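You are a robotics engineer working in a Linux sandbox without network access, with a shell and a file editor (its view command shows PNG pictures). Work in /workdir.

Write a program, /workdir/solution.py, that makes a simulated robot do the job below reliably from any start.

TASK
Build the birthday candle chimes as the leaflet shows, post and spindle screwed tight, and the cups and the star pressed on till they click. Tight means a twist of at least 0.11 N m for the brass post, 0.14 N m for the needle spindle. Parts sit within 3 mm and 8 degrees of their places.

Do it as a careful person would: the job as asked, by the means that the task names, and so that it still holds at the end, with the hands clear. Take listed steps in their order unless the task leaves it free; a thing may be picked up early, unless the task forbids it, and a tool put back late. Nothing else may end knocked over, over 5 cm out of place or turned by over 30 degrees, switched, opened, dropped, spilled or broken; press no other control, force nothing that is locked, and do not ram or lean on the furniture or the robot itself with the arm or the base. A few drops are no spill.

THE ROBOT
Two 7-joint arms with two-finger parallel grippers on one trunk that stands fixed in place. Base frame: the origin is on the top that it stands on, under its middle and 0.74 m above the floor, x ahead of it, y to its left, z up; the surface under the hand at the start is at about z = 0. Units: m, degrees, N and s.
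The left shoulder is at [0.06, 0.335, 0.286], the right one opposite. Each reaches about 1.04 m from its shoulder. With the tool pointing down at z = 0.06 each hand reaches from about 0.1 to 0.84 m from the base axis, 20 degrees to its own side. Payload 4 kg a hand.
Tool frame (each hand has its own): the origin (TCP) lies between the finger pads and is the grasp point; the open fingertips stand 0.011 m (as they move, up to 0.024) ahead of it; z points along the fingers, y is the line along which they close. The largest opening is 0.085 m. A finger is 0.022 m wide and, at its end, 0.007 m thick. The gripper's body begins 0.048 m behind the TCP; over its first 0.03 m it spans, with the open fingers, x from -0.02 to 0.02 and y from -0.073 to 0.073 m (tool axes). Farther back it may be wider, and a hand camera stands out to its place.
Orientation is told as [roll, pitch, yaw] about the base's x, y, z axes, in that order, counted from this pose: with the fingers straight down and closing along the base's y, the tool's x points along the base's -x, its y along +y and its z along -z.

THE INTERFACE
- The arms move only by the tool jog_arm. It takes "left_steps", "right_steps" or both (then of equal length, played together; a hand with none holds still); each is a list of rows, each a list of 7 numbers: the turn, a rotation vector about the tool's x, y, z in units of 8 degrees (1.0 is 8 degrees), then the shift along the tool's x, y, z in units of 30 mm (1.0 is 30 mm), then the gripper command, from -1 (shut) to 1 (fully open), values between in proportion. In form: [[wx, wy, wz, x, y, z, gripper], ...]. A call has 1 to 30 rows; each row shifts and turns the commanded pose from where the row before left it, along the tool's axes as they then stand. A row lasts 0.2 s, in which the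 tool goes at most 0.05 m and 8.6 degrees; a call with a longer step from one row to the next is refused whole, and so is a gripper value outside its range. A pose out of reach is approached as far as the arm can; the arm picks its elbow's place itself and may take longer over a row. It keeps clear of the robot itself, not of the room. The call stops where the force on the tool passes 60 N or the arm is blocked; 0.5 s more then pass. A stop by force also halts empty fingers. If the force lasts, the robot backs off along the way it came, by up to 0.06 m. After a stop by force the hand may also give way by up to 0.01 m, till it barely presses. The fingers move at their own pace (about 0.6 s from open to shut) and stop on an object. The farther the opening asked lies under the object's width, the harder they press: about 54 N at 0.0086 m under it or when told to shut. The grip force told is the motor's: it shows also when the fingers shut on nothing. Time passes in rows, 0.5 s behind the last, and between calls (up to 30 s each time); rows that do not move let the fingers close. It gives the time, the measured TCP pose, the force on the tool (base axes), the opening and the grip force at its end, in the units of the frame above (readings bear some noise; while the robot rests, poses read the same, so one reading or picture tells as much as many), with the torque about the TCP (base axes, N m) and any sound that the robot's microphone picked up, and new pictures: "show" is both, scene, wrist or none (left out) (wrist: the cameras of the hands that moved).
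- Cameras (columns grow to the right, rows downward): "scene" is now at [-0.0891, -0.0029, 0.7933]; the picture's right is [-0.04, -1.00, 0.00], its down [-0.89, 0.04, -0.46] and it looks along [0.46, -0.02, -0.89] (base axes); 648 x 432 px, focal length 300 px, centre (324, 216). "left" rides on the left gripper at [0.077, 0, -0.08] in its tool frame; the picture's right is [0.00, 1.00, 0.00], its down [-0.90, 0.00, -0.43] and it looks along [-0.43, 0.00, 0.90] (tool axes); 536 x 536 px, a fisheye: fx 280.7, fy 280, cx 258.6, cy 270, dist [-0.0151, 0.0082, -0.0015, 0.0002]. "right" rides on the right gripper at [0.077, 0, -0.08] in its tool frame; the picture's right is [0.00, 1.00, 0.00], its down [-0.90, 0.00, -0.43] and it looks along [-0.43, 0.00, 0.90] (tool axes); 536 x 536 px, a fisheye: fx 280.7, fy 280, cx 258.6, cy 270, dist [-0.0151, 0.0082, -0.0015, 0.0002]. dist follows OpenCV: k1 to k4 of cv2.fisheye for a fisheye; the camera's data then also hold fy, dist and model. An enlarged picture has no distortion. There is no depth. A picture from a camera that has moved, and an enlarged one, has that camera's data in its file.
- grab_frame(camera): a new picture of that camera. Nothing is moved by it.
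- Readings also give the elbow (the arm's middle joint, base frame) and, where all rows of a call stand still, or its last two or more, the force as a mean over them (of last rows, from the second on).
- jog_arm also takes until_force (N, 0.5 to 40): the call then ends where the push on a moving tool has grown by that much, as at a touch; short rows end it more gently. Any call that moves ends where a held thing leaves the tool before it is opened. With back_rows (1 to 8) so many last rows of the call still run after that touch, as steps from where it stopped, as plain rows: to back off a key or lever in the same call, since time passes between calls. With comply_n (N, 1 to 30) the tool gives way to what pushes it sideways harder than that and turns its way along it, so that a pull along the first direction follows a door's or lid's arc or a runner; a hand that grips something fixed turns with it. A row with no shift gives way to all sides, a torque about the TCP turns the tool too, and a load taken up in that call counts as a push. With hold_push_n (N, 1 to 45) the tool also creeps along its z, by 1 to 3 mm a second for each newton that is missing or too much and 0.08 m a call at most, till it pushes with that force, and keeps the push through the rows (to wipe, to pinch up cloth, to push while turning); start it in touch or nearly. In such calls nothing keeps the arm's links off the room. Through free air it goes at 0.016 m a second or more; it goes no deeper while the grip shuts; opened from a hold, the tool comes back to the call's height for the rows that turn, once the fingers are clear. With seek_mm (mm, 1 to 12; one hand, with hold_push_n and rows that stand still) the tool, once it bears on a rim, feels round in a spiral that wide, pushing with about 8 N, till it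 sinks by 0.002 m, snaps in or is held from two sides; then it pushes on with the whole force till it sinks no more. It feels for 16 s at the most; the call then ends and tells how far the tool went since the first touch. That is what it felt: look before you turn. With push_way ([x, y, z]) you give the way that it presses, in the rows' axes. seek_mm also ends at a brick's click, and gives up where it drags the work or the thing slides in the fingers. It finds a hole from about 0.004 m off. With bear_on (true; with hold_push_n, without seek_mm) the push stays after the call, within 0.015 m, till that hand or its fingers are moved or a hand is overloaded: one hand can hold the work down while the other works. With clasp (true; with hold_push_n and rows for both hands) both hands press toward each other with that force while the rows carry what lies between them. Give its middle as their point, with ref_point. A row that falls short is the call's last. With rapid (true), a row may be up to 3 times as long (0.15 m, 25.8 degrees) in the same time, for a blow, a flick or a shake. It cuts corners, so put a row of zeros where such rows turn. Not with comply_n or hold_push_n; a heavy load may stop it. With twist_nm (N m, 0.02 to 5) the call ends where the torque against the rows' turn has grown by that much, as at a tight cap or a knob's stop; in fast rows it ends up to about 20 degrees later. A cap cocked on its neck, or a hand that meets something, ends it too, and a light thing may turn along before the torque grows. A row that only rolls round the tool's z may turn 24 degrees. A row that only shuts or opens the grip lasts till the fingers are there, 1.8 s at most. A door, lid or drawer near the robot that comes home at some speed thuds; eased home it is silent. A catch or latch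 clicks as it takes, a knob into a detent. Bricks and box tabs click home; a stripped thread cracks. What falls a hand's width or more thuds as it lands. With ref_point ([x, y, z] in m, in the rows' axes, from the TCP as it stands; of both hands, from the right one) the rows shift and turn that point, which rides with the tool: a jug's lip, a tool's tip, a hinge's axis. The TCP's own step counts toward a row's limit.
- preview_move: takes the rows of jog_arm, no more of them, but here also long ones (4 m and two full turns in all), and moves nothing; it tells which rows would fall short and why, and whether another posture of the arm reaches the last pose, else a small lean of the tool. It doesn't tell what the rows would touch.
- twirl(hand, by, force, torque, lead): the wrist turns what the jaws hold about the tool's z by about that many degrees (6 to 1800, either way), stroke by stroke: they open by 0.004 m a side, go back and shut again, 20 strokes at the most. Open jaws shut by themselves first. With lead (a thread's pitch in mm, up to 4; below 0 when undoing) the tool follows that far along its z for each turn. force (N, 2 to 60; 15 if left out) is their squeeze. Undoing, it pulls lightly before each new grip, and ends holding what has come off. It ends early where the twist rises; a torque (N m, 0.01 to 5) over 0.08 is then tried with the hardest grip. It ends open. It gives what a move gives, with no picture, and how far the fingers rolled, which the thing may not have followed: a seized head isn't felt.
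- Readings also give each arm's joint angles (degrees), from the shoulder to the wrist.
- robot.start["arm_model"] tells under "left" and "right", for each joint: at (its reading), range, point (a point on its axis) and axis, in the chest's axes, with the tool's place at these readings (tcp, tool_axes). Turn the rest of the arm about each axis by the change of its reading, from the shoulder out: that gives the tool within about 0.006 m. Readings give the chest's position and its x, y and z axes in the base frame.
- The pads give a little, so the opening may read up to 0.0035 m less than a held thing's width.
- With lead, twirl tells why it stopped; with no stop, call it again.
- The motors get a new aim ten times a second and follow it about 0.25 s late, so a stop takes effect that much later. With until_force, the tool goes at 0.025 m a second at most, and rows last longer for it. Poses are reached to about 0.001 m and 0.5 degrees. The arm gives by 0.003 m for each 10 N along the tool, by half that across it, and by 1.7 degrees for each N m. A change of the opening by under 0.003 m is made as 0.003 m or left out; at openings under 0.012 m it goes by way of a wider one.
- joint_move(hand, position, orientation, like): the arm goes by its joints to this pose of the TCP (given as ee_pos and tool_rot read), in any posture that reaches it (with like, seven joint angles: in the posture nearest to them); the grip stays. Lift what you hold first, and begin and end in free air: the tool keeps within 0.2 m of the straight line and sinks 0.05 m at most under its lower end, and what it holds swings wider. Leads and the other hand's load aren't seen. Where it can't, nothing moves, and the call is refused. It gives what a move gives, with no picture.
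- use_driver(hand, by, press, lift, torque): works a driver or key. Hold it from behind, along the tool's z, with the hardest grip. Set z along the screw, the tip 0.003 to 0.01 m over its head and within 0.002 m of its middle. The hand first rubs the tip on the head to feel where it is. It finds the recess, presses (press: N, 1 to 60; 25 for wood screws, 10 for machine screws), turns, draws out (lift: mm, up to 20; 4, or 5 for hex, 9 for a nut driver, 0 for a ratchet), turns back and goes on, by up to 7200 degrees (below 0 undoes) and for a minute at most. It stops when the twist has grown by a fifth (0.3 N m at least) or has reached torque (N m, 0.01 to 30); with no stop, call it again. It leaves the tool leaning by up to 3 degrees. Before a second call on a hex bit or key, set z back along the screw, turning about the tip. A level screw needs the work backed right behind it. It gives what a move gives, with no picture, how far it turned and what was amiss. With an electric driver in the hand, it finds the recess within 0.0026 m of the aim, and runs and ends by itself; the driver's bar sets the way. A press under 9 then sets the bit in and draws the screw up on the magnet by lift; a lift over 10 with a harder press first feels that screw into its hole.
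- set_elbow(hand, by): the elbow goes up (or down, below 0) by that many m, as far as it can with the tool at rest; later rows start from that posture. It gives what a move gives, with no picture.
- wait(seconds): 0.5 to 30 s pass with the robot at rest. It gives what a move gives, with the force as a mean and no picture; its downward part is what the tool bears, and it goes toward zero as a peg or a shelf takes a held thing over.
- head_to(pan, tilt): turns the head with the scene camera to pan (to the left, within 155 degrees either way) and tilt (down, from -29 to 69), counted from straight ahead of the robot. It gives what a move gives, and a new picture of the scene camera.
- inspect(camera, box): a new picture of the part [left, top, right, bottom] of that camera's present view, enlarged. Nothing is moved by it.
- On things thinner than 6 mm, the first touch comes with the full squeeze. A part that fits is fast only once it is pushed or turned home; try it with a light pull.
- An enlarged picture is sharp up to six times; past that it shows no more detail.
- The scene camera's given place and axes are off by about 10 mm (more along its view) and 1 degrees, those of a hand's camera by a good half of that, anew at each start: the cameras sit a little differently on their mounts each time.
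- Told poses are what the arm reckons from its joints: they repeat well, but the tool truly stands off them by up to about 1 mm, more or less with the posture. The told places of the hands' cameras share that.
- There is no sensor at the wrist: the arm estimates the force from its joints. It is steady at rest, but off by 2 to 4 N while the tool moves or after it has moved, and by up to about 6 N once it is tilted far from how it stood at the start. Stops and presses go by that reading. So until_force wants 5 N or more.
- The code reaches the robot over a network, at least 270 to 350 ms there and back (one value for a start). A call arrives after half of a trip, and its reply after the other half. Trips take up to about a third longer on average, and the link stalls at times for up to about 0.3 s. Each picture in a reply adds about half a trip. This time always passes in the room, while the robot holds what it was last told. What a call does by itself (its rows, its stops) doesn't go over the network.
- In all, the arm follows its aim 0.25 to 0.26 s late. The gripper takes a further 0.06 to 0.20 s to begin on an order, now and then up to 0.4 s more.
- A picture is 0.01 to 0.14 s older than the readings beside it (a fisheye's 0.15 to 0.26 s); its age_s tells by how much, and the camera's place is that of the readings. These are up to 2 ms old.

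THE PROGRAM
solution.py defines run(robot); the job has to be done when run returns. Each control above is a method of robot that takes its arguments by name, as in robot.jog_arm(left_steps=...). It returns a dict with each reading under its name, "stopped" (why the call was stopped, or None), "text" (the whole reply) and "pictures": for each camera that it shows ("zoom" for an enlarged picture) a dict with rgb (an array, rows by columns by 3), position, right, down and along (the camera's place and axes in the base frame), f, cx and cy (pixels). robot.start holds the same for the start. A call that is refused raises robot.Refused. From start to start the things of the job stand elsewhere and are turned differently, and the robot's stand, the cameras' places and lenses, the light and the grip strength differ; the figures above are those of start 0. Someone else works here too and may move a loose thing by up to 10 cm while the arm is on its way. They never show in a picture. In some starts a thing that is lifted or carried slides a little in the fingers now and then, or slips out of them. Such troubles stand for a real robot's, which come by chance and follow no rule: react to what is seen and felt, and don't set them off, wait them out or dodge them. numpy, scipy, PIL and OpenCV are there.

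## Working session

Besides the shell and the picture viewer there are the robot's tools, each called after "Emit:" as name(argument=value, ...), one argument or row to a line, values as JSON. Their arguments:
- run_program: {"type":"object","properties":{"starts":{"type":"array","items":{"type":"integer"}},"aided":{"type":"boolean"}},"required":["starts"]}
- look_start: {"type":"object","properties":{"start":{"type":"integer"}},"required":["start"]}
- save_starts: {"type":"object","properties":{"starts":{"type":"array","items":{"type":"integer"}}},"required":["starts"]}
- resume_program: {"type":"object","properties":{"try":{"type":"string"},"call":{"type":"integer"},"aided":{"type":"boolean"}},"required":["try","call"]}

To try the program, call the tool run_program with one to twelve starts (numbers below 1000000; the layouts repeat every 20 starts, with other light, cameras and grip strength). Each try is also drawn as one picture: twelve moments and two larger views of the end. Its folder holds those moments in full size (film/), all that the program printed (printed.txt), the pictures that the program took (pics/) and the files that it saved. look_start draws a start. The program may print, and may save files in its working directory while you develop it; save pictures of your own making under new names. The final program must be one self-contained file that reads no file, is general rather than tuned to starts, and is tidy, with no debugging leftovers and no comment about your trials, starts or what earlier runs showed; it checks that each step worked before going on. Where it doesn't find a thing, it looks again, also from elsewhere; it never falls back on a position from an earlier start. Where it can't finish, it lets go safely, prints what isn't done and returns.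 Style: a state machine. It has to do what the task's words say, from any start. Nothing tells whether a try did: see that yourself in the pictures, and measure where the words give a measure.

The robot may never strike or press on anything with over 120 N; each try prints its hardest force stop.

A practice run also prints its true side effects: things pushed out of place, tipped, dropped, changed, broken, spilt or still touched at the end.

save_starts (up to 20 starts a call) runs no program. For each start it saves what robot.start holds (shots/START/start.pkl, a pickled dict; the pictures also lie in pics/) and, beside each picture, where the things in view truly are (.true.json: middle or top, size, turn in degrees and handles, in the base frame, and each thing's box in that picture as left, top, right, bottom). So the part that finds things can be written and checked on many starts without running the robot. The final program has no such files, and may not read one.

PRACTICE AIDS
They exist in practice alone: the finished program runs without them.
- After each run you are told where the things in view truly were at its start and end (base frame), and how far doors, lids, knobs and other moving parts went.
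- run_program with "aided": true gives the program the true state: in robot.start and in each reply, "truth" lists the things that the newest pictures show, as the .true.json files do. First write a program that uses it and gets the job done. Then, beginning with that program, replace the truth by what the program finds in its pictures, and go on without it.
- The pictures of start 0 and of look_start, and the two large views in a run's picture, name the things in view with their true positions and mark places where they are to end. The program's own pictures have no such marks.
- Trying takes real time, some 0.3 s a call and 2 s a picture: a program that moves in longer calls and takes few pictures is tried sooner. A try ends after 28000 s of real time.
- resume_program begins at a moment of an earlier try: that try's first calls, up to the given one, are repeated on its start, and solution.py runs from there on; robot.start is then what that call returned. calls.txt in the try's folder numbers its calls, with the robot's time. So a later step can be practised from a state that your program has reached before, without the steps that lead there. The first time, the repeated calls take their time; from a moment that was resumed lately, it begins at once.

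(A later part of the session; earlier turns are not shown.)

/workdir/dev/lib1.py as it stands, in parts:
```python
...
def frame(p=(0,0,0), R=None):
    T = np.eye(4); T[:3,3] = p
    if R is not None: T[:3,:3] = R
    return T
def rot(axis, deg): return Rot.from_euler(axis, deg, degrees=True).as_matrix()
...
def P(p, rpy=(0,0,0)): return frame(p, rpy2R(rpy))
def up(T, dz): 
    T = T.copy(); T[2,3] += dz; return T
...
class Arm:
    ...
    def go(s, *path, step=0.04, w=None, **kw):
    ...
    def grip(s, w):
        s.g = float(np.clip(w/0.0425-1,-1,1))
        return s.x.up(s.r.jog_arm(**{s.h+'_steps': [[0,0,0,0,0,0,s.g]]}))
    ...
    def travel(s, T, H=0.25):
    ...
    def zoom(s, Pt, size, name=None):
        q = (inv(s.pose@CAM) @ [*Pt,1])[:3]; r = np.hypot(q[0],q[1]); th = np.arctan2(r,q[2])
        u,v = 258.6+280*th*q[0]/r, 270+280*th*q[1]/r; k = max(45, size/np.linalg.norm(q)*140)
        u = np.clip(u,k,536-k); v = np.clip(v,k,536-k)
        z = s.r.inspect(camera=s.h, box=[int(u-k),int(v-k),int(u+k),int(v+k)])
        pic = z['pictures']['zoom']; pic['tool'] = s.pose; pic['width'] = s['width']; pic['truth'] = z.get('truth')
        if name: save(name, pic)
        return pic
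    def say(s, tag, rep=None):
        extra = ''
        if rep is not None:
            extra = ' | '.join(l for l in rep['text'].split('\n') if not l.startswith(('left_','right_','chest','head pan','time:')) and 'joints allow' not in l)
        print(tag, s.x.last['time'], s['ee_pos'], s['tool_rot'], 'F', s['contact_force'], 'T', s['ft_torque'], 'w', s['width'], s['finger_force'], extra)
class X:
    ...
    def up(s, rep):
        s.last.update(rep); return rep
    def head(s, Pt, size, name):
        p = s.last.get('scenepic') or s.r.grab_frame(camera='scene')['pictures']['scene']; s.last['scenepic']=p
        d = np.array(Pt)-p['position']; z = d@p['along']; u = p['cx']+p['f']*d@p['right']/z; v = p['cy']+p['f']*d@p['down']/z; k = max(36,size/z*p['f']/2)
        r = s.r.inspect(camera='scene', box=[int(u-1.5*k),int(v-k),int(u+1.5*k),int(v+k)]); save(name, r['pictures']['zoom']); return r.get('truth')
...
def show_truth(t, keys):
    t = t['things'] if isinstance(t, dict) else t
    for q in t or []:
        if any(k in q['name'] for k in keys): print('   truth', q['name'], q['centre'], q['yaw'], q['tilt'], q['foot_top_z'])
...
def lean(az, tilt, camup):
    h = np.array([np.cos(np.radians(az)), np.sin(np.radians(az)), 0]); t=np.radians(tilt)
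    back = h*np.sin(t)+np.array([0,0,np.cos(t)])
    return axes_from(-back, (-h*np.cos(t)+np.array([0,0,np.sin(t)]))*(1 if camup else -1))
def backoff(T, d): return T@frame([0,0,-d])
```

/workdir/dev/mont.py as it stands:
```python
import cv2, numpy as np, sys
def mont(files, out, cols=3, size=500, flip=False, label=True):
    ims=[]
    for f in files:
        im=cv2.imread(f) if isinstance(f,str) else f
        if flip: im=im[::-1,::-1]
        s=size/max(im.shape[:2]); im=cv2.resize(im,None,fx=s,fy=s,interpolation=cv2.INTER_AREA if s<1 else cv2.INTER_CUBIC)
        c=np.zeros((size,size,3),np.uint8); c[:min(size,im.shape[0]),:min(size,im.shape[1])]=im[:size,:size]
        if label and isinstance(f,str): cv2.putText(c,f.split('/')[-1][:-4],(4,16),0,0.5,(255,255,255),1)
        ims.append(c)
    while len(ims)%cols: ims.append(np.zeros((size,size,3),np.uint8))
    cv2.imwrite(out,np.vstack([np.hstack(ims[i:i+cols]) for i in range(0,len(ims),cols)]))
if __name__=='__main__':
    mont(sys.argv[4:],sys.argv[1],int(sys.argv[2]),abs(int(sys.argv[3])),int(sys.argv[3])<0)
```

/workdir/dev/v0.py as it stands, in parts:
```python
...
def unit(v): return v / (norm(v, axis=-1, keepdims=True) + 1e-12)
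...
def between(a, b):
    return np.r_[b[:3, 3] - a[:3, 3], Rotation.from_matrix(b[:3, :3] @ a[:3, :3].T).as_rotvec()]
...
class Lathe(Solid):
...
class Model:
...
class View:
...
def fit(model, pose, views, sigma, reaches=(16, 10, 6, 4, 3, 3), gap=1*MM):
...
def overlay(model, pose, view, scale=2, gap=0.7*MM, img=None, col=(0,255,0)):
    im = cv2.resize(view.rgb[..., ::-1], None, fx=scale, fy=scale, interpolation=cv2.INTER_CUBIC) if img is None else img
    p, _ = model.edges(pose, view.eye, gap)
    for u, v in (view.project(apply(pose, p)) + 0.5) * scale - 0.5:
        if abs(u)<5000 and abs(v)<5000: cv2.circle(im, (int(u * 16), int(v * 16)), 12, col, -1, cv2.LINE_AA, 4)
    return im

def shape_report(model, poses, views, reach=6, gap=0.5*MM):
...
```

Emit:
resume_program(
  try="010_start0",
  call=85,
  aided=true,
)

```text
start 0: the program ran to its end; ended at 287 s after 36 calls; force stops 0; side effects: ch spindle is still touched; picture: runs/011_start0/film.png
truly, at the start (base frame, m): blue chime base middle [0.216, 0.05, 0.019], turned 171.0 degrees; red chime candle middle [0.358, 0.387, 0.051], turned -88.0 degrees; red chime candle middle [0.361, 0.327, 0.051], turned -88.0 degrees; red chime candle middle [0.363, 0.267, 0.051], turned -88.0 degrees; red chime candle middle [0.365, 0.207, 0.051], turned -88.0 degrees; steel bell bracket middle [0.256, -0.177, 0.039], turned -97.0 degrees; copper bell middle [0.468, -0.134, 0.016], turned 99.0 degrees; copper bell middle [0.199, -0.207, 0.016], turned 64.0 degrees; brass vane wheel middle [0.416, -0.301, 0.053], turned -91.0 degrees; brass candle cup middle [0.197, 0.421, 0.017], turned 106.0 degrees; brass candle cup middle [0.348, 0.437, 0.015], turned -27.0 degrees; brass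 candle cup middle [0.182, 0.217, 0.017], turned 95.0 degrees; brass candle cup middle [0.441, 0.328, 0.017], turned -118.0 degrees; brass post middle [0.346, -0.143, 0.061], turned -97.0 degrees; needle spindle middle [0.234, -0.419, 0.008], turned 11.0 degrees; yellow star middle [0.313, -0.151, 0.018], turned 92.0 degrees
truly, at the end (base frame, m): blue chime base middle [0.216, 0.05, 0.019], turned 171.0 degrees; red chime candle middle [0.358, 0.387, 0.051], turned -88.0 degrees; red chime candle middle [0.361, 0.327, 0.051], turned -88.0 degrees; red chime candle middle [0.363, 0.267, 0.051], turned -88.0 degrees; red chime candle middle [0.265, 0.085, 0.071], turned -52.0 degrees; steel bell bracket middle [0.216, 0.05, 0.123], turned -98.0 degrees; copper bell middle [0.468, -0.134, 0.016], turned 98.0 degrees; copper bell middle [0.199, -0.207, 0.016], turned 64.0 degrees; brass candle cup middle [0.197, 0.421, 0.017], turned 106.0 degrees; brass candle cup middle [0.348, 0.437, 0.015], turned -27.0 degrees; brass candle cup middle [0.182, 0.217, 0.017], turned 95.0 degrees; brass candle cup middle [0.265, 0.085, 0.03], turned -173.0 degrees; brass post middle [0.216, 0.05, 0.075], turned -95.0 degrees; needle spindle middle [0.217, 0.049, 0.166], turned -48.0 degrees; yellow star middle [0.313, -0.151, 0.018], turned 92.0 degrees; candle cup board middle [0.322, 0.296, 0.01], turned -88.0 degrees
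  preview: right hand would fall short: row 3 (row 3: joint 4 at its end (1 is at the shoulder); short by 0.029 m and 0.0 degrees; another posture of the arm reaches the last pose)
look 245.1 [0.2365, -0.4286, 0.0987] [-0.2, -0.1, 159.8] F [-1.8, 1.3, -0.7] T [-0.24, -0.24, 0.03] w 0.04 0.2 
look 250.4 [0.2349, -0.4231, 0.0994] [-0.2, 0.1, -111.0] F [-0.5, 3.2, -1.8] T [-0.46, -0.05, 0.12] w 0.04 0.0 
  preview: right hand would fall short: row 2, 3, 4 (row 2: joint 4 at its end (1 is at the shoulder); short by 0.015 m and 90.0 degrees; another posture of the arm reaches the last pose)
look 260.6 [0.2446, -0.3955, 0.0915] [0.0, 25.1, 68.8] F [-2.0, -0.2, -2.0] T [-0.22, -0.19, 0.01] w 0.04 0.0 
at 265.9 [0.228, -0.4378, 0.0263] [-0.3, 45.0, 68.7] F [-2.5, -0.8, -1.3] T [-0.28, -0.17, 0.04] w 0.04 0.1 
grip 267.4 [0.2282, -0.4373, 0.0255] [-0.3, 45.0, 68.7] F [-3.1, -1.2, -1.3] T [-0.2, -0.25, 0.16] w 0.0216 53.6 
over 277.2 [0.2242, 0.0351, 0.1915] [-0.2, -52.1, 120.2] F [-0.2, 0.2, -1.1] T [0.08, -0.16, -0.07] w 0.0216 53.6 
touch 284.6 [0.2243, 0.0352, 0.1437] [0.0, -52.3, 120.1] F [-2.4, 4.6, -1.7] T [0.06, -0.22, 0.05] w 0.0216 53.8 stopped in row 21 (right hand): the force on the tool changed by as much as was asked; the commanded pose now lies on the row's line, as far along as the tool got
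   truth steel bell bracket [0.216, 0.05, 0.123] -98.0 0 [0.106, 0.14]
   truth needle spindle [0.217, 0.049, 0.166] -48.0 0 [0.122, 0.21]
```

```bash
cd /workdir; r=runs/011_start0; python3 dev/mont.py /tmp/a.png 4 400 $r/sp0.png $r/sp1.png $r/sp2.png $r/sp3.png $r/spgrip.png $r/spheld.png $r/spover.png $r/sptouch.png; tail -3 $r/calls.txt
```

```text
119 284.9 s inspect
120 285.5 s grab_frame
121 286.1 s inspect
```

View /tmp/a.png

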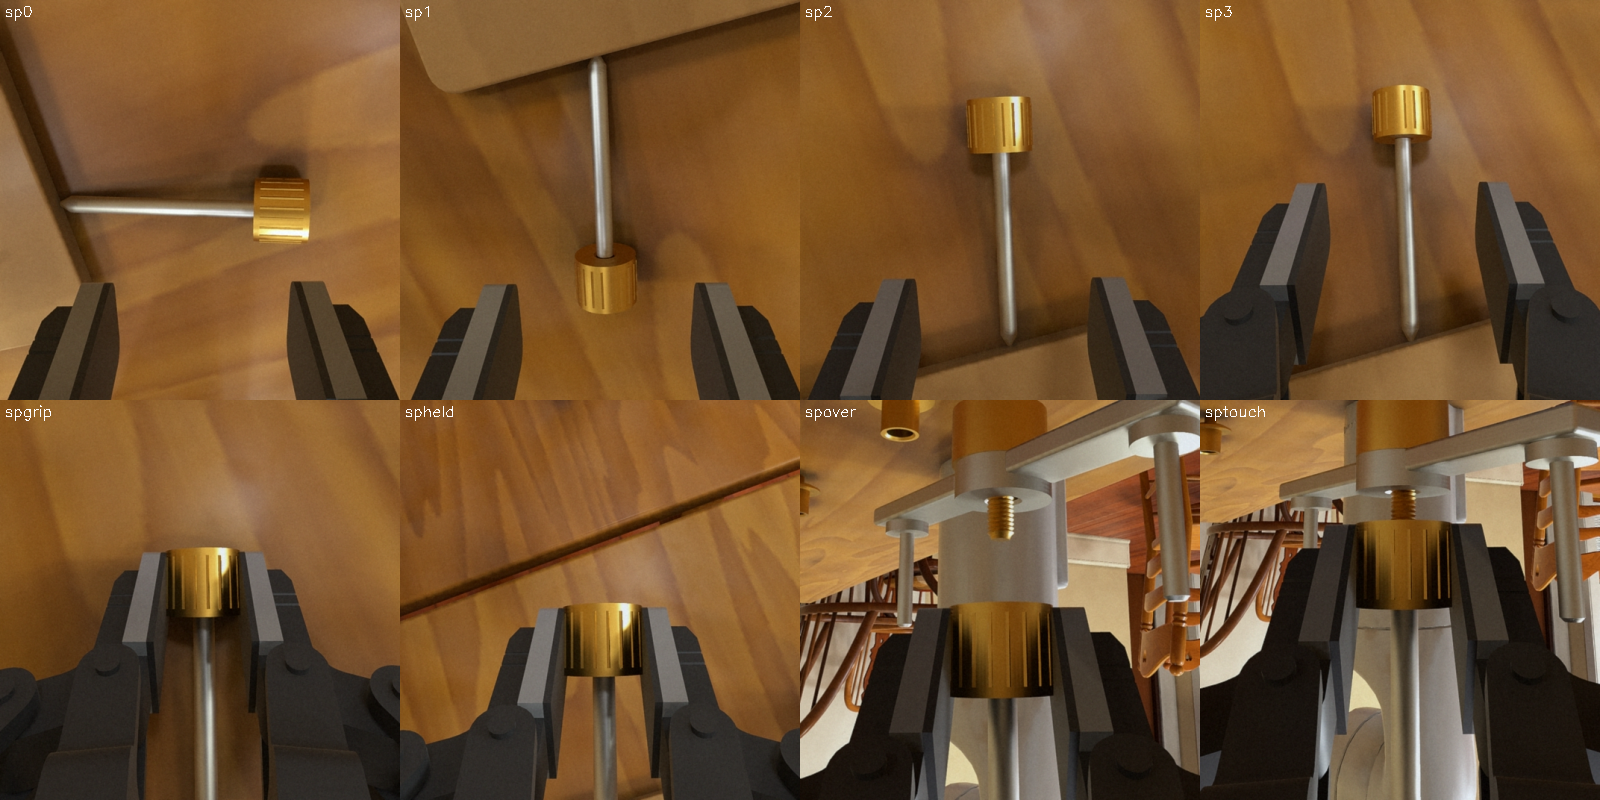

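```bash
cd /workdir; cat > /tmp/t.py <<'E'
import sys,pickle; sys.path.insert(0,'/workdir/dev')
from v0 import *
from mont import mont
fix=pickle.load(open('dev/fix0.pkl','rb'))['R']
M=Model(Lathe([(0,0),(11,0),(11,20),(2.5,20),(2.5,84),(0.5,88),(0,88)]))
ax=unit(np.array([0.352,0.914,-0.12])); x=unit(np.cross(ax,Z)); T=frame([0.218,-0.464,0.012],np.c_[x,np.cross(ax,x),ax])
V=[View(pickle.load(open(f'runs/011_start0/sp{i}.pkl','rb')),fix) for i in range(4)]
T,H,s=fit(M,T,V,[.005]*3+[.1]*3,(24,16,10,6,4,3,3)); print(T[:3,3],T[:3,2],s)
ps=[fit(M,T,[v],[.001]*3+[.01]*3,(8,6,4,3,3))[0] for v in V]
for p in ps: print(np.round(between(T,p)*[1e3,1e3,1e3,57,57,57],2))
shape_report(M,ps,V)
mont([overlay(M,p,v) for p,v in zip(ps,V)],'/tmp/a.png',2,700)
E
python3 /tmp/t.py
cat dev/lib1.py > solution.py; cat >> solution.py <<'E'
def run(robot):
    x = X(robot); L,R = x.L,x.R
    for k,v in robot.wait(seconds=0.5).items(): x.last[k]=v
    R.aim=R.pose; L.aim=L.pose; R.g=-1
    B=np.array([0.2157,0.0498,0])
    D=up(R.pose,0.002); D[:3,3]+=[-0.001,0.0009,0]
    R.go(D); R.say('corr'); 
    R.say('touch',R.go(up(D,-0.012),step=0.001,until_force=6)); R.zoom(B+[0,0,0.135],0.08,'sptouch')
    show_truth(x.head(B+[0,0,0.1],0.25,f'h'),['spindle','bracket'])
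    R.grip(0.036); R.go(backoff(R.aim,0.07),step=0.02); R.zoom(B+[0,0,0.15],0.12,'spfree')
    show_truth(x.head(B+[0,0,0.1],0.25,f'h'),['spindle','bracket'])
    R.go(up(R.aim,0.08)); R.travel(P(B+[0,0,0.25],[0,0,90]),0.25)
    R.say('palm',R.go(P(B+[0,0,0.15],[0,0,90]),step=0.004,until_force=6)); R.zoom(B+[0,0,0.13],0.08,'palm')
    show_truth(x.head(B+[0,0,0.1],0.25,f'h'),['spindle','bracket'])
E
```

```text
[ 0.21972213 -0.46155695  0.01448506] [ 0.32639825  0.93002457 -0.16887419] 0.5428049043985318
[ 0.11  0.05  0.01  0.06 -0.02  0.01]
[ 0.08  0.39  0.48  0.03 -0.01 -0.01]
[ 0.44  0.38 -0.   -0.    0.   -0.  ]
[-0.16 -0.27  0.61  0.54 -0.19 -0.01]
0.0 1.0 [11.  0.] dr,dz [-0.    0.01] n 218 w 0.53
0.0 1.5 [11.  0.] dr,dz [0.21 0.  ] n 320 w 0.6
0.0 2.0 [11. 20.] dr,dz [0.33 0.01] n 303 w 0.26
0.0 3.0 [ 2.5 20. ] dr,dz [ 0.03 -0.05] n 29 w 0.52
0.0 3.5 [ 2.5 20. ] dr,dz [-0.04  0.  ] n 1018 w 0.65
0.0 4.0 [ 2.5 84. ] dr,dz [0.   0.29] n 62 w 0.1
0.0 4.5 [ 2.5 84. ] dr,dz [0.18 0.  ] n 64 w 0.37
0.0 5.0 [ 0.5 88. ] dr,dz [-0.18 -0.07] n 22 w 0.32
```

Emit:
resume_program(
  try="011_start0",
  call=119,
  aided=true,
)

```text
start 0: the program ran to its end; ended at 310 s after 17 calls; force stops 0; side effects: ch spindle is still touched; picture: runs/012_start0/film.png
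truly, at the start (base frame, m): blue chime base middle [0.216, 0.05, 0.019], turned 171.0 degrees; red chime candle middle [0.358, 0.387, 0.051], turned -88.0 degrees; red chime candle middle [0.361, 0.327, 0.051], turned -88.0 degrees; red chime candle middle [0.363, 0.267, 0.051], turned -88.0 degrees; red chime candle middle [0.365, 0.207, 0.051], turned -88.0 degrees; steel bell bracket middle [0.256, -0.177, 0.039], turned -97.0 degrees; copper bell middle [0.468, -0.134, 0.016], turned 99.0 degrees; copper bell middle [0.199, -0.207, 0.016], turned 64.0 degrees; brass vane wheel middle [0.416, -0.301, 0.053], turned -91.0 degrees; brass candle cup middle [0.197, 0.421, 0.017], turned 106.0 degrees; brass candle cup middle [0.348, 0.437, 0.015], turned -27.0 degrees; brass candle cup middle [0.182, 0.217, 0.017], turned 95.0 degrees; brass candle cup middle [0.441, 0.328, 0.017], turned -118.0 degrees; brass post middle [0.346, -0.143, 0.061], turned -97.0 degrees; needle spindle middle [0.234, -0.419, 0.008], turned 11.0 degrees; yellow star middle [0.313, -0.151, 0.018], turned 92.0 degrees
truly, at the end (base frame, m): blue chime base middle [0.216, 0.05, 0.019], turned 171.0 degrees; red chime candle middle [0.358, 0.387, 0.051], turned -88.0 degrees; red chime candle middle [0.361, 0.327, 0.051], turned -88.0 degrees; red chime candle middle [0.363, 0.267, 0.051], turned -88.0 degrees; red chime candle middle [0.265, 0.085, 0.071], turned -52.0 degrees; steel bell bracket middle [0.216, 0.05, 0.123], turned -98.0 degrees; copper bell middle [0.468, -0.134, 0.016], turned 98.0 degrees; copper bell middle [0.199, -0.207, 0.016], turned 64.0 degrees; brass vane wheel middle [0.416, -0.301, 0.053], turned -91.0 degrees; brass candle cup middle [0.197, 0.421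, 0.017], turned 106.0 degrees; brass candle cup middle [0.348, 0.437, 0.015], turned -27.0 degrees; brass candle cup middle [0.182, 0.217, 0.017], turned 95.0 degrees; brass candle cup middle [0.265, 0.085, 0.03], turned -173.0 degrees; brass post middle [0.216, 0.05, 0.075], turned -95.0 degrees; needle spindle middle [0.216, 0.049, 0.164], turned -49.0 degrees; yellow star middle [0.313, -0.151, 0.018], turned 92.0 degrees
corr 287.7 [0.2241, 0.0353, 0.1459] [-0.1, -52.2, 120.1] F [-1.9, 2.6, -1.6] T [-0.02, -0.22, -0.12] w 0.0216 53.9 
touch 290.4 [0.224, 0.0355, 0.1424] [-0.1, -52.2, 120.1] F [-0.9, 2.4, -0.3] T [-0.01, -0.23, 0.0] w 0.0216 53.1 stopped in row 9 (right hand): the force on the tool changed by as much as was asked; the commanded pose now lies on the row's line, as far along as the tool got
   truth steel bell bracket [0.216, 0.05, 0.123] -98.0 0 [0.106, 0.14]
   truth needle spindle [0.216, 0.049, 0.164] -48.0 0 [0.12, 0.208]
   truth steel bell bracket [0.216, 0.05, 0.123] -98.0 0 [0.106, 0.14]
   truth needle spindle [0.216, 0.049, 0.164] -48.0 0 [0.12, 0.208]
palm 308.2 [0.2155, 0.0506, 0.16] [-0.2, 0.2, 90.1] F [-0.2, 2.7, -1.7] T [-0.45, -0.09, -0.07] w 0.0364 0.1 stopped in row 24 (right hand): the force on the tool changed by as much as was asked; the commanded pose now lies on the row's line, as far along as the tool got
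   truth steel bell bracket [0.216, 0.05, 0.123] -98.0 0 [0.106, 0.14]
   truth needle spindle [0.216, 0.049, 0.164] -49.0 0 [0.12, 0.208]
```

```bash
cd /workdir; cat dev/lib1.py > solution.py; cat >> solution.py <<'E'
def run(robot):
    x = X(robot); L,R = x.L,x.R
    for k,v in robot.wait(seconds=0.5).items(): x.last[k]=v
    R.aim=R.pose; L.aim=L.pose; R.g=0.03/0.0425-1
    B=np.array([0.2157,0.0498,0])
    R.go(up(R.aim,0.004)); R.go(P(B+[0,0,0.161],[0,0,90])); R.say('at')
    for i in range(5):
        rep=x.up(robot.twirl(hand='right',by=720,force=20,torque=0.3,lead=1.0)); R.say('tw',rep)
        show_truth(x.head(B+[0,0,0.1],0.25,f'h'),['spindle','bracket'])
    R.zoom(B+[0,0,0.13],0.08,'done')
E
```

```text
(no output)
```

Emit:
resume_program(
  try="012_start0",
  call=134,
  aided=true,
)

```text
start 0: the program ran to its end; ended at 633 s after 15 calls; force stops 0; side effects: none; picture: runs/013_start0/film.png
truly, at the start (base frame, m): blue chime base middle [0.216, 0.05, 0.019], turned 171.0 degrees; red chime candle middle [0.358, 0.387, 0.051], turned -88.0 degrees; red chime candle middle [0.361, 0.327, 0.051], turned -88.0 degrees; red chime candle middle [0.363, 0.267, 0.051], turned -88.0 degrees; red chime candle middle [0.365, 0.207, 0.051], turned -88.0 degrees; steel bell bracket middle [0.256, -0.177, 0.039], turned -97.0 degrees; copper bell middle [0.468, -0.134, 0.016], turned 99.0 degrees; copper bell middle [0.199, -0.207, 0.016], turned 64.0 degrees; brass vane wheel middle [0.416, -0.301, 0.053], turned -91.0 degrees; brass candle cup middle [0.197, 0.421, 0.017], turned 106.0 degrees; brass candle cup middle [0.348, 0.437, 0.015], turned -27.0 degrees; brass candle cup middle [0.182, 0.217, 0.017], turned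 95.0 degrees; brass candle cup middle [0.441, 0.328, 0.017], turned -118.0 degrees; brass post middle [0.346, -0.143, 0.061], turned -97.0 degrees; needle spindle middle [0.234, -0.419, 0.008], turned 11.0 degrees; yellow star middle [0.313, -0.151, 0.018], turned 92.0 degrees
truly, at the end (base frame, m): blue chime base middle [0.22, 0.047, 0.019], turned 172.0 degrees; red chime candle middle [0.358, 0.387, 0.051], turned -88.0 degrees; red chime candle middle [0.361, 0.327, 0.051], turned -88.0 degrees; red chime candle middle [0.363, 0.267, 0.051], turned -88.0 degrees; red chime candle middle [0.267, 0.083, 0.071], turned -50.0 degrees; steel bell bracket middle [0.22, 0.048, 0.123], turned -98.0 degrees; copper bell middle [0.468, -0.134, 0.016], turned 98.0 degrees; copper bell middle [0.199, -0.207, 0.016], turned 64.0 degrees; brass vane wheel middle [0.416, -0.301, 0.053], turned -91.0 degrees; brass candle cup middle [0.197, 0.421, 0.017], turned 106.0 degrees; brass candle cup middle [0.348, 0.437, 0.015], turned -27.0 degrees; brass candle cup middle [0.182, 0.217, 0.017], turned 95.0 degrees; brass candle cup middle [0.268, 0.083, 0.03], turned -172.0 degrees; brass post middle [0.22, 0.047, 0.075], turned -94.0 degrees; needle spindle middle [0.22, 0.047, 0.158], turned -44.0 degrees; yellow star middle [0.313, -0.151, 0.018], turned 92.0 degrees
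at 312.3 [0.2156, 0.0502, 0.1613] [0.2, -0.3, 90.1] F [-0.2, 2.0, -3.1] T [-0.34, -0.05, 0.03] w 0.0304 0.2 
tw 384.4 [0.2197, 0.047, 0.1608] [0.1, -0.5, -12.2] F [-0.6, 2.5, -0.7] T [-0.36, -0.05, -0.03] w 0.0128 0.1 fingers rolled: 643.0 | strokes: 5
   truth steel bell bracket [0.22, 0.048, 0.123] -97.0 0 [0.106, 0.14]
   truth needle spindle [0.22, 0.047, 0.162] 100.0 0 [0.118, 0.206]
tw 442.0 [0.2186, 0.0472, 0.1594] [-0.1, -0.2, 167.8] F [-0.2, 2.4, -0.4] T [-0.39, -0.05, 0.03] w 0.0128 0.0 fingers rolled: 720.0 | strokes: 5
   truth steel bell bracket [0.22, 0.048, 0.123] -97.0 0 [0.106, 0.14]
   truth needle spindle [0.22, 0.047, 0.161] 138.0 0 [0.117, 0.205]
tw 505.3 [0.2197, 0.0473, 0.1575] [-0.2, 0.7, -172.2] F [1.4, 1.5, -0.9] T [-0.23, 0.17, 0.02] w 0.0128 0.1 fingers rolled: 700.0 | strokes: 5
   truth steel bell bracket [0.22, 0.048, 0.123] -97.0 0 [0.106, 0.14]
   truth needle spindle [0.22, 0.047, 0.159] -99.0 0 [0.115, 0.203]
tw 567.5 [0.2197, 0.0474, 0.1567] [0.0, 0.3, -108.3] F [1.4, 0.4, 2.2] T [-0.11, 0.26, 0.11] w 0.0128 0.0 fingers rolled: 415.0 | strokes: 6
   truth steel bell bracket [0.22, 0.048, 0.123] -98.0 0 [0.106, 0.14]
   truth needle spindle [0.22, 0.047, 0.158] -42.0 0 [0.114, 0.202]
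tw 631.6 [0.2196, 0.0469, 0.1567] [0.0, -0.1, -98.4] F [-0.1, 0.8, -2.7] T [-0.13, 0.0, -0.08] w 0.0128 0.0 fingers rolled: 530.0 | strokes: 7
   truth steel bell bracket [0.22, 0.048, 0.123] -98.0 0 [0.106, 0.14]
   truth needle spindle [0.22, 0.047, 0.158] -44.0 0 [0.114, 0.202]
```

```bash
cd /workdir; cat dev/lib1.py > solution.py; cat >> solution.py <<'E'
def run(robot):
    x = X(robot); L,R = x.L,x.R
    for k,v in robot.wait(seconds=0.5).items(): x.last[k]=v
    R.aim=R.pose; L.aim=L.pose; R.g=0.03/0.0425-1
    B=np.array([0.2157,0.0498,0])
    R.go(up(R.aim,0.004)); R.go(P(B+[0,0,0.161],[0,0,90])); R.say('at'); R.zoom(B+[0,0,0.135],0.05,'a0')
    R.say('grip',R.grip(0.019)); R.zoom(B+[0,0,0.135],0.05,'a1')
    R.say('grip',R.grip(0.0)); R.zoom(B+[0,0,0.135],0.05,'a2')
    show_truth(x.head(B+[0,0,0.1],0.25,f'h'),['spindle','base'])
    R.say('open',R.grip(0.03))
    for i in range(5):
        rep=x.up(robot.twirl(hand='right',by=60,force=20,torque=0.3,lead=1.0)); R.say('tw',rep)
        show_truth(x.head(B+[0,0,0.1],0.25,f'h'),['spindle','base'])
    R.zoom(B+[0,0,0.135],0.05,'a3')
E
```

```text
(no output)
```

Emit:
resume_program(
  try="012_start0",
  call=134,
  aided=true,
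)

```text
start 0: the program ran to its end; ended at 404 s after 22 calls; force stops 0; side effects: ch spindle is still touched; picture: runs/014_start0/film.png
truly, at the start (base frame, m): blue chime base middle [0.216, 0.05, 0.019], turned 171.0 degrees; red chime candle middle [0.358, 0.387, 0.051], turned -88.0 degrees; red chime candle middle [0.361, 0.327, 0.051], turned -88.0 degrees; red chime candle middle [0.363, 0.267, 0.051], turned -88.0 degrees; red chime candle middle [0.365, 0.207, 0.051], turned -88.0 degrees; steel bell bracket middle [0.256, -0.177, 0.039], turned -97.0 degrees; copper bell middle [0.468, -0.134, 0.016], turned 99.0 degrees; copper bell middle [0.199, -0.207, 0.016], turned 64.0 degrees; brass vane wheel middle [0.416, -0.301, 0.053], turned -91.0 degrees; brass candle cup middle [0.197, 0.421, 0.017], turned 106.0 degrees; brass candle cup middle [0.348, 0.437, 0.015], turned -27.0 degrees; brass candle cup middle [0.182, 0.217, 0.017], turned 95.0 degrees; brass candle cup middle [0.441, 0.328, 0.017], turned -118.0 degrees; brass post middle [0.346, -0.143, 0.061], turned -97.0 degrees; needle spindle middle [0.234, -0.419, 0.008], turned 11.0 degrees; yellow star middle [0.313, -0.151, 0.018], turned 92.0 degrees
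truly, at the end (base frame, m): blue chime base middle [0.216, 0.05, 0.019], turned 171.0 degrees; red chime candle middle [0.358, 0.387, 0.051], turned -88.0 degrees; red chime candle middle [0.361, 0.327, 0.051], turned -88.0 degrees; red chime candle middle [0.363, 0.267, 0.051], turned -88.0 degrees; red chime candle middle [0.265, 0.085, 0.071], turned -52.0 degrees; steel bell bracket middle [0.216, 0.05, 0.123], turned -98.0 degrees; copper bell middle [0.468, -0.134, 0.016], turned 98.0 degrees; copper bell middle [0.199, -0.207, 0.016], turned 64.0 degrees; brass vane wheel middle [0.416, -0.301, 0.053], turned -91.0 degrees; brass candle cup middle [0.197, 0.421, 0.017], turned 106.0 degrees; brass candle cup middle [0.348, 0.437, 0.015], turned -27.0 degrees; brass candle cup middle [0.182, 0.217, 0.017], turned 95.0 degrees; brass candle cup middle [0.265, 0.085, 0.03], turned -173.0 degrees; brass post middle [0.216, 0.05, 0.075], turned -95.0 degrees; needle spindle middle [0.216, 0.05, 0.163], turned 87.0 degrees; yellow star middle [0.313, -0.151, 0.018], turned 92.0 degrees
at 312.3 [0.2156, 0.0501, 0.1613] [0.2, -0.3, 90.1] F [-0.2, 2.0, -3.2] T [-0.33, -0.07, 0.02] w 0.0304 0.2 
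grip 314.3 [0.2162, 0.0504, 0.162] [0.2, -0.3, 90.1] F [0.9, 1.0, 1.4] T [0.02, -0.04, -0.08] w 0.0184 0.1 
grip 316.8 [0.2158, 0.0498, 0.1626] [0.0, -0.1, 90.0] F [-0.6, -0.3, 2.9] T [-0.15, -0.34, 0.0] w 0.006 51.8 
   truth blue chime base [0.216, 0.05, 0.019] 171.0 0 [0.0, 0.038]
   truth needle spindle [0.216, 0.05, 0.164] -48.0 0 [0.12, 0.208]
open 320.6 [0.2158, 0.0497, 0.1625] [0.0, -0.1, 90.0] F [-1.1, 0.1, -2.1] T [-0.1, -0.34, -0.02] w 0.03 0.1 
tw 343.5 [0.2168, 0.0495, 0.1626] [-0.2, -0.4, 150.1] F [-0.6, 1.1, 0.6] T [-0.21, -0.11, -0.04] w 0.0128 0.0 fingers rolled: 60.0 | strokes: 2
   truth blue chime base [0.216, 0.05, 0.019] 171.0 0 [0.0, 0.038]
   truth needle spindle [0.216, 0.05, 0.164] -66.0 0 [0.12, 0.208]
tw 357.4 [0.2167, 0.0496, 0.1622] [-0.1, -0.3, 151.4] F [-0.6, 3.4, -1.1] T [-0.54, 0.03, -0.04] w 0.0128 0.0 fingers rolled: 60.0 | strokes: 2
   truth blue chime base [0.216, 0.05, 0.019] 171.0 0 [0.0, 0.038]
   truth needle spindle [0.216, 0.05, 0.164] -117.0 0 [0.12, 0.208]
tw 371.3 [0.2165, 0.0496, 0.1621] [0.1, -0.2, 136.2] F [-0.6, 0.8, 0.1] T [-0.14, -0.11, -0.09] w 0.0128 0.0 fingers rolled: 60.0 | strokes: 1
   truth blue chime base [0.216, 0.05, 0.019] 171.0 0 [0.0, 0.038]
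   truth needle spindle [0.216, 0.05, 0.164] -171.0 0 [0.12, 0.208]
tw 394.8 [0.2166, 0.0501, 0.1622] [-0.1, -0.1, -164.0] F [-1.0, 0.8, 0.5] T [-0.16, -0.14, -0.07] w 0.0128 0.0 fingers rolled: 60.0 | strokes: 2
   truth blue chime base [0.216, 0.05, 0.019] 171.0 0 [0.0, 0.038]
   truth needle spindle [0.216, 0.05, 0.164] 147.0 0 [0.12, 0.208]
tw 402.2 [0.2164, 0.0499, 0.162] [-0.1, -0.1, 136.3] F [0.8, 1.4, -0.3] T [-0.24, 0.09, -0.08] w 0.0128 0.1 fingers rolled: 60.0 | strokes: 1
   truth blue chime base [0.216, 0.05, 0.019] 171.0 0 [0.0, 0.038]
   truth needle spindle [0.216, 0.05, 0.163] 87.0 0 [0.119, 0.207]
```

```bash
cd /workdir; r=runs/014_start0; python3 dev/mont.py /tmp/a.png 4 400 $r/a0.png $r/a1.png $r/a2.png $r/a3.png
```

```text
(no output)
```

View /tmp/a.png

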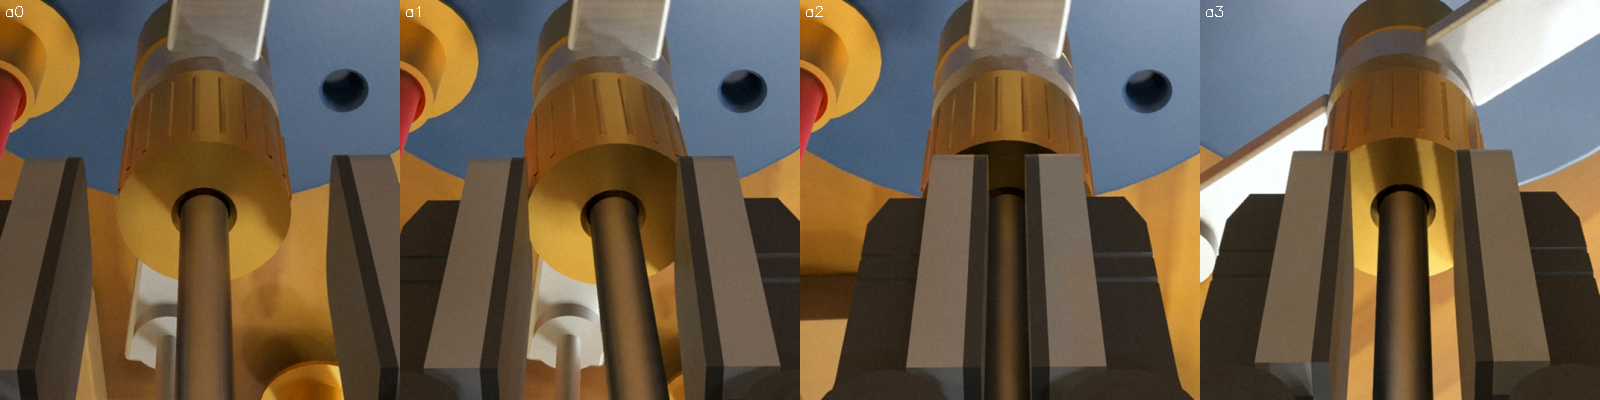

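```bash
cd /workdir; tail -4 runs/013_start0/calls.txt; cat dev/lib1.py > solution.py; cat >> solution.py <<'E'
def run(robot):
    x = X(robot); L,R = x.L,x.R
    for k,v in robot.wait(seconds=0.5).items(): x.last[k]=v
    R.aim=R.pose; L.aim=L.pose; R.g=0.03/0.0425-1
    B=np.array([0.2197,0.0472,0])
    def tz():
        rep=x.up(robot.wait(seconds=0.5)); F=np.array(R['contact_force']); T=np.array(R['ft_torque']); d=np.array(R['ee_pos'])-B
        return np.round([T[2],(T+np.cross(d,F))[2]],2), F
    R.go(P(B+[0,0,0.175],[0,0,-98])); R.say('grip',R.grip(0)); print(tz())
    for i in range(5):
        R.go(R.aim@frame(R=rot('z',8))); print('needle',i,tz())
    show_truth(x.head(B+[0,0,0.1],0.25,f'h'),['spindle','base','bracket'])
    R.grip(0.04); R.go(up(R.aim,0.09))
    G=backoff(frame(B+[0,0,0.125],lean(-10,30,False)),0.019)
    R.travel(backoff(G,0.06),0.25); R.go(G,step=0.01); R.say('grip',R.grip(0)); print(tz()); R.zoom(B+[0,0,0.125],0.08,'g0')
    for i in range(1,13):
        R.go(frame(B,rot('z',-4*i))@frame(-B)@G); print('nut',i,tz(),R['width'],[l for l in x.last['text'].split('\n') if 'heard' in l])
        if i%3==0: show_truth(x.head(B+[0,0,0.1],0.25,f'h'),['spindle','base','bracket'])
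    R.zoom(B+[0,0,0.125],0.08,'g1')
    R.grip(0.04); print(tz()); R.go(backoff(R.aim,0.08))
    show_truth(x.head(B+[0,0,0.1],0.25,f'h'),['spindle','base','bracket'])
E
```

```text
146 567.9 s inspect
147 631.6 s twirl
148 632.0 s inspect
149 632.7 s inspect
```

Emit:
resume_program(
  try="013_start0",
  call=152,
  aided=true,
)

```text
refused: call: 1 to 149 in that try
```

Emit:
resume_program(
  try="013_start0",
  call=149,
  aided=true,
)

```text
start 0: the program ran to its end; ended at 705 s after 58 calls; force stops 0; side effects: none; picture: runs/015_start0/film.png
truly, at the start (base frame, m): blue chime base middle [0.216, 0.05, 0.019], turned 171.0 degrees; red chime candle middle [0.358, 0.387, 0.051], turned -88.0 degrees; red chime candle middle [0.361, 0.327, 0.051], turned -88.0 degrees; red chime candle middle [0.363, 0.267, 0.051], turned -88.0 degrees; red chime candle middle [0.365, 0.207, 0.051], turned -88.0 degrees; steel bell bracket middle [0.256, -0.177, 0.039], turned -97.0 degrees; copper bell middle [0.468, -0.134, 0.016], turned 99.0 degrees; copper bell middle [0.199, -0.207, 0.016], turned 64.0 degrees; brass vane wheel middle [0.416, -0.301, 0.053], turned -91.0 degrees; brass candle cup middle [0.197, 0.421, 0.017], turned 106.0 degrees; brass candle cup middle [0.348, 0.437, 0.015], turned -27.0 degrees; brass candle cup middle [0.182, 0.217, 0.017], turned 95.0 degrees; brass candle cup middle [0.441, 0.328, 0.017], turned -118.0 degrees; brass post middle [0.346, -0.143, 0.061], turned -97.0 degrees; needle spindle middle [0.234, -0.419, 0.008], turned 11.0 degrees; yellow star middle [0.313, -0.151, 0.018], turned 92.0 degrees
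truly, at the end (base frame, m): blue chime base middle [0.22, 0.047, 0.019], turned 172.0 degrees; red chime candle middle [0.358, 0.387, 0.051], turned -88.0 degrees; red chime candle middle [0.361, 0.327, 0.051], turned -88.0 degrees; red chime candle middle [0.363, 0.267, 0.051], turned -88.0 degrees; red chime candle middle [0.267, 0.083, 0.071], turned -50.0 degrees; steel bell bracket middle [0.22, 0.048, 0.123], turned -100.0 degrees; copper bell middle [0.468, -0.134, 0.016], turned 98.0 degrees; copper bell middle [0.199, -0.207, 0.016], turned 64.0 degrees; brass vane wheel middle [0.416, -0.301, 0.053], turned -91.0 degrees; brass candle cup middle [0.197, 0.421, 0.017], turned 106.0 degrees; brass candle cup middle [0.348, 0.437, 0.015], turned -27.0 degrees; brass candle cup middle [0.182, 0.217, 0.017], turned 95.0 degrees; brass candle cup middle [0.268, 0.083, 0.03], turned -172.0 degrees; brass post middle [0.22, 0.047, 0.075], turned -96.0 degrees; needle spindle middle [0.22, 0.047, 0.158], turned -66.0 degrees; yellow star middle [0.313, -0.151, 0.018], turned 92.0 degrees
, 0.02]), array([-1. ,  0.1, -1.2]))
needle 1 (array([-0.05, -0.05]), array([-0.9, -0.3, -2.1]))
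needle 2 (array([-0.01, -0.01]), array([-2.3,  0.5, -1.6]))
needle 3 (array([-0.06, -0.06]), array([-0.6,  2. , -0.5]))
needle 4 (array([0.01, 0.01]), array([-3.3,  0.3, -1.1]))
   truth blue chime base [0.22, 0.047, 0.019] 172.0 0 [0.0, 0.038]
   truth steel bell bracket [0.22, 0.048, 0.123] -98.0 0 [0.106, 0.14]
   truth needle spindle [0.22, 0.047, 0.158] -44.0 0 [0.114, 0.202]
grip 664.3 [0.2289, 0.0455, 0.1416] [-0.1, -29.9, 170.3] F [-0.5, 0.8, -1.4] T [0.27, 0.1, -0.23] w 0.0216 53.5 
(array([-0.24, -0.23]), array([-0.4,  1.4, -1.1]))
nut 1 (array([0.07, 0.07]), array([-0.7, -0.3, -1.6])) 0.0216 []
nut 2 (array([-0.05, -0.03]), array([-1.1,  3.1, -0.8])) 0.0216 []
nut 3 (array([-0.07, -0.08]), array([-1.9, -0.2, -0.9])) 0.0216 []
   truth blue chime base [0.22, 0.047, 0.019] 172.0 0 [0.0, 0.038]
   truth steel bell bracket [0.22, 0.048, 0.123] -100.0 0 [0.106, 0.14]
   truth needle spindle [0.22, 0.047, 0.158] -55.0 0 [0.114, 0.202]
nut 4 (array([ 0.  , -0.01]), array([-1.2, -0.5, -0.6])) 0.0216 []
nut 5 (array([0.13, 0.15]), array([-0.5,  2.7, -0.7])) 0.0216 []
nut 6 (array([0.31, 0.35]), array([0.8, 4.7, 0.1])) 0.0216 []
   truth blue chime base [0.22, 0.047, 0.019] 172.0 0 [0.0, 0.038]
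   truth steel bell bracket [0.22, 0.047, 0.123] -100.0 0 [0.106, 0.14]
   truth needle spindle [0.22, 0.047, 0.158] -63.0 0 [0.114, 0.202]
nut 7 (array([0.33, 0.37]), array([ 0.2,  5.4, -0.9])) 0.022 []
nut 8 (array([0.22, 0.24]), array([ 0.5,  2.5, -0.3])) 0.022 []
nut 9 (array([0.22, 0.25]), array([0.5, 4.5, 0.1])) 0.022 []
   truth blue chime base [0.22, 0.047, 0.019] 172.0 0 [0.0, 0.038]
   truth steel bell bracket [0.22, 0.047, 0.123] -100.0 0 [0.106, 0.14]
   truth needle spindle [0.22, 0.047, 0.158] -65.0 0 [0.114, 0.202]
nut 10 (array([0.29, 0.3 ]), array([-0.2,  1.9,  0.3])) 0.0216 []
nut 11 (array([0.38, 0.43]), array([2.9, 4.2, 0.5])) 0.0216 []
nut 12 (array([0.33, 0.37]), array([3.5, 1.8, 0.5])) 0.0216 []
   truth blue chime base [0.22, 0.047, 0.019] 172.0 0 [0.0, 0.038]
   truth steel bell bracket [0.22, 0.048, 0.123] -100.0 0 [0.106, 0.14]
   truth needle spindle [0.22, 0.047, 0.158] -66.0 0 [0.114, 0.202]
(array([0.11, 0.13]), array([0.7, 1.8, 0.3]))
   truth blue chime base [0.22, 0.047, 0.019] 172.0 0 [0.0, 0.038]
   truth steel bell bracket [0.22, 0.048, 0.123] -100.0 0 [0.106, 0.14]
   truth needle spindle [0.22, 0.047, 0.158] -66.0 0 [0.114, 0.202]
```

```bash
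cd /workdir; cat runs/015_start0/printed.txt
```

```text
grip 637.4 [0.2196, 0.0466, 0.1746] [0.0, -0.1, -97.8] F [0.2, 0.7, -2.2] T [-0.04, 0.02, -0.01] w 0.006 51.9 
(array([0., 0.]), array([ 0.4,  0.7, -2.3]))
needle 0 (array([0.02, 0.02]), array([-1. ,  0.1, -1.2]))
needle 1 (array([-0.05, -0.05]), array([-0.9, -0.3, -2.1]))
needle 2 (array([-0.01, -0.01]), array([-2.3,  0.5, -1.6]))
needle 3 (array([-0.06, -0.06]), array([-0.6,  2. , -0.5]))
needle 4 (array([0.01, 0.01]), array([-3.3,  0.3, -1.1]))
   truth blue chime base [0.22, 0.047, 0.019] 172.0 0 [0.0, 0.038]
   truth steel bell bracket [0.22, 0.048, 0.123] -98.0 0 [0.106, 0.14]
   truth needle spindle [0.22, 0.047, 0.158] -44.0 0 [0.114, 0.202]
grip 664.3 [0.2289, 0.0455, 0.1416] [-0.1, -29.9, 170.3] F [-0.5, 0.8, -1.4] T [0.27, 0.1, -0.23] w 0.0216 53.5 
(array([-0.24, -0.23]), array([-0.4,  1.4, -1.1]))
nut 1 (array([0.07, 0.07]), array([-0.7, -0.3, -1.6])) 0.0216 []
nut 2 (array([-0.05, -0.03]), array([-1.1,  3.1, -0.8])) 0.0216 []
nut 3 (array([-0.07, -0.08]), array([-1.9, -0.2, -0.9])) 0.0216 []
   truth blue chime base [0.22, 0.047, 0.019] 172.0 0 [0.0, 0.038]
   truth steel bell bracket [0.22, 0.048, 0.123] -100.0 0 [0.106, 0.14]
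   truth needle spindle [0.22, 0.047, 0.158] -55.0 0 [0.114, 0.202]
nut 4 (array([ 0.  , -0.01]), array([-1.2, -0.5, -0.6])) 0.0216 []
nut 5 (array([0.13, 0.15]), array([-0.5,  2.7, -0.7])) 0.0216 []
nut 6 (array([0.31, 0.35]), array([0.8, 4.7, 0.1])) 0.0216 []
   truth blue chime base [0.22, 0.047, 0.019] 172.0 0 [0.0, 0.038]
   truth steel bell bracket [0.22, 0.047, 0.123] -100.0 0 [0.106, 0.14]
   truth needle spindle [0.22, 0.047, 0.158] -63.0 0 [0.114, 0.202]
nut 7 (array([0.33, 0.37]), array([ 0.2,  5.4, -0.9])) 0.022 []
nut 8 (array([0.22, 0.24]), array([ 0.5,  2.5, -0.3])) 0.022 []
nut 9 (array([0.22, 0.25]), array([0.5, 4.5, 0.1])) 0.022 []
   truth blue chime base [0.22, 0.047, 0.019] 172.0 0 [0.0, 0.038]
   truth steel bell bracket [0.22, 0.047, 0.123] -100.0 0 [0.106, 0.14]
   truth needle spindle [0.22, 0.047, 0.158] -65.0 0 [0.114, 0.202]
nut 10 (array([0.29, 0.3 ]), array([-0.2,  1.9,  0.3])) 0.0216 []
nut 11 (array([0.38, 0.43]), array([2.9, 4.2, 0.5])) 0.0216 []
nut 12 (array([0.33, 0.37]), array([3.5, 1.8, 0.5])) 0.0216 []
   truth blue chime base [0.22, 0.047, 0.019] 172.0 0 [0.0, 0.038]
   truth steel bell bracket [0.22, 0.048, 0.123] -100.0 0 [0.106, 0.14]
   truth needle spindle [0.22, 0.047, 0.158] -66.0 0 [0.114, 0.202]
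(array([0.11, 0.13]), array([0.7, 1.8, 0.3]))
   truth blue chime base [0.22, 0.047, 0.019] 172.0 0 [0.0, 0.038]
   truth steel bell bracket [0.22, 0.048, 0.123] -100.0 0 [0.106, 0.14]
   truth needle spindle [0.22, 0.047, 0.158] -66.0 0 [0.114, 0.202]
```

```bash
cd /workdir; ls -ld --time-style=full-iso runs/*/film.png | awk '{print $7,$9}'; for r in runs/0*; do echo $r $(tail -1 $r/calls.txt 2>/dev/null); done; ls -l --time-style=full-iso dev /tmp/t.py /tmp/a.png solution.py| awk '{print $7,$9}'; ls -lt --time-style=full-iso /tmp/bash_jobs.*/ | head -20 | awk '{print $7,$9}'
```

```text
00:00:00.000000000 runs/003_start0/film.png
00:00:00.000000000 runs/004_start0/film.png
00:00:00.000000000 runs/005_start0/film.png
00:00:00.000000000 runs/006_start0/film.png
00:00:00.000000000 runs/007_start0/film.png
00:00:00.000000000 runs/008_start0/film.png
00:00:00.000000000 runs/009_start0/film.png
00:00:00.000000000 runs/010_start0/film.png
00:00:00.000000000 runs/011_start0/film.png
00:00:00.000000000 runs/012_start0/film.png
00:00:00.000000000 runs/013_start0/film.png
00:00:00.000000000 runs/014_start0/film.png
00:00:00.000000000 runs/015_start0/film.png
runs/002_start1
runs/003_start0 13 16.0 s inspect
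runs/004_start0 8 12.0 s inspect
runs/005_start0 40 61.3 s inspect
runs/006_start0 47 82.3 s joint_move
runs/007_start0 204 297.8 s inspect
runs/008_start0 22 127.1 s inspect
runs/009_start0 31 214.9 s inspect
runs/010_start0 85 226.0 s inspect
runs/011_start0 121 286.1 s inspect
runs/012_start0 136 309.2 s inspect
runs/013_start0 149 632.7 s inspect
runs/014_start0 156 403.3 s inspect
runs/015_start0 207 704.1 s inspect
11:39:21.795257689 /tmp/a.png
10:27:37.023109328 /tmp/t.py
11:39:59.723258996 solution.py
 
 
 
09:33:37.034997664 cal0.py
09:33:41.315908690 fix0.pkl
10:03:15.347058952 geo.py
10:02:13.135056808 geo2.py
10:02:30.051057391 geo3.py
09:10:23.306949630 lib0.py
10:11:27.707075921 lib1.py
09:14:06.910957336 mont.py
10:03:15.335058952 shapefit.py
09:33:16.318996950 v0.py
 
12:32:55.347368442 f99a347e24c0
```

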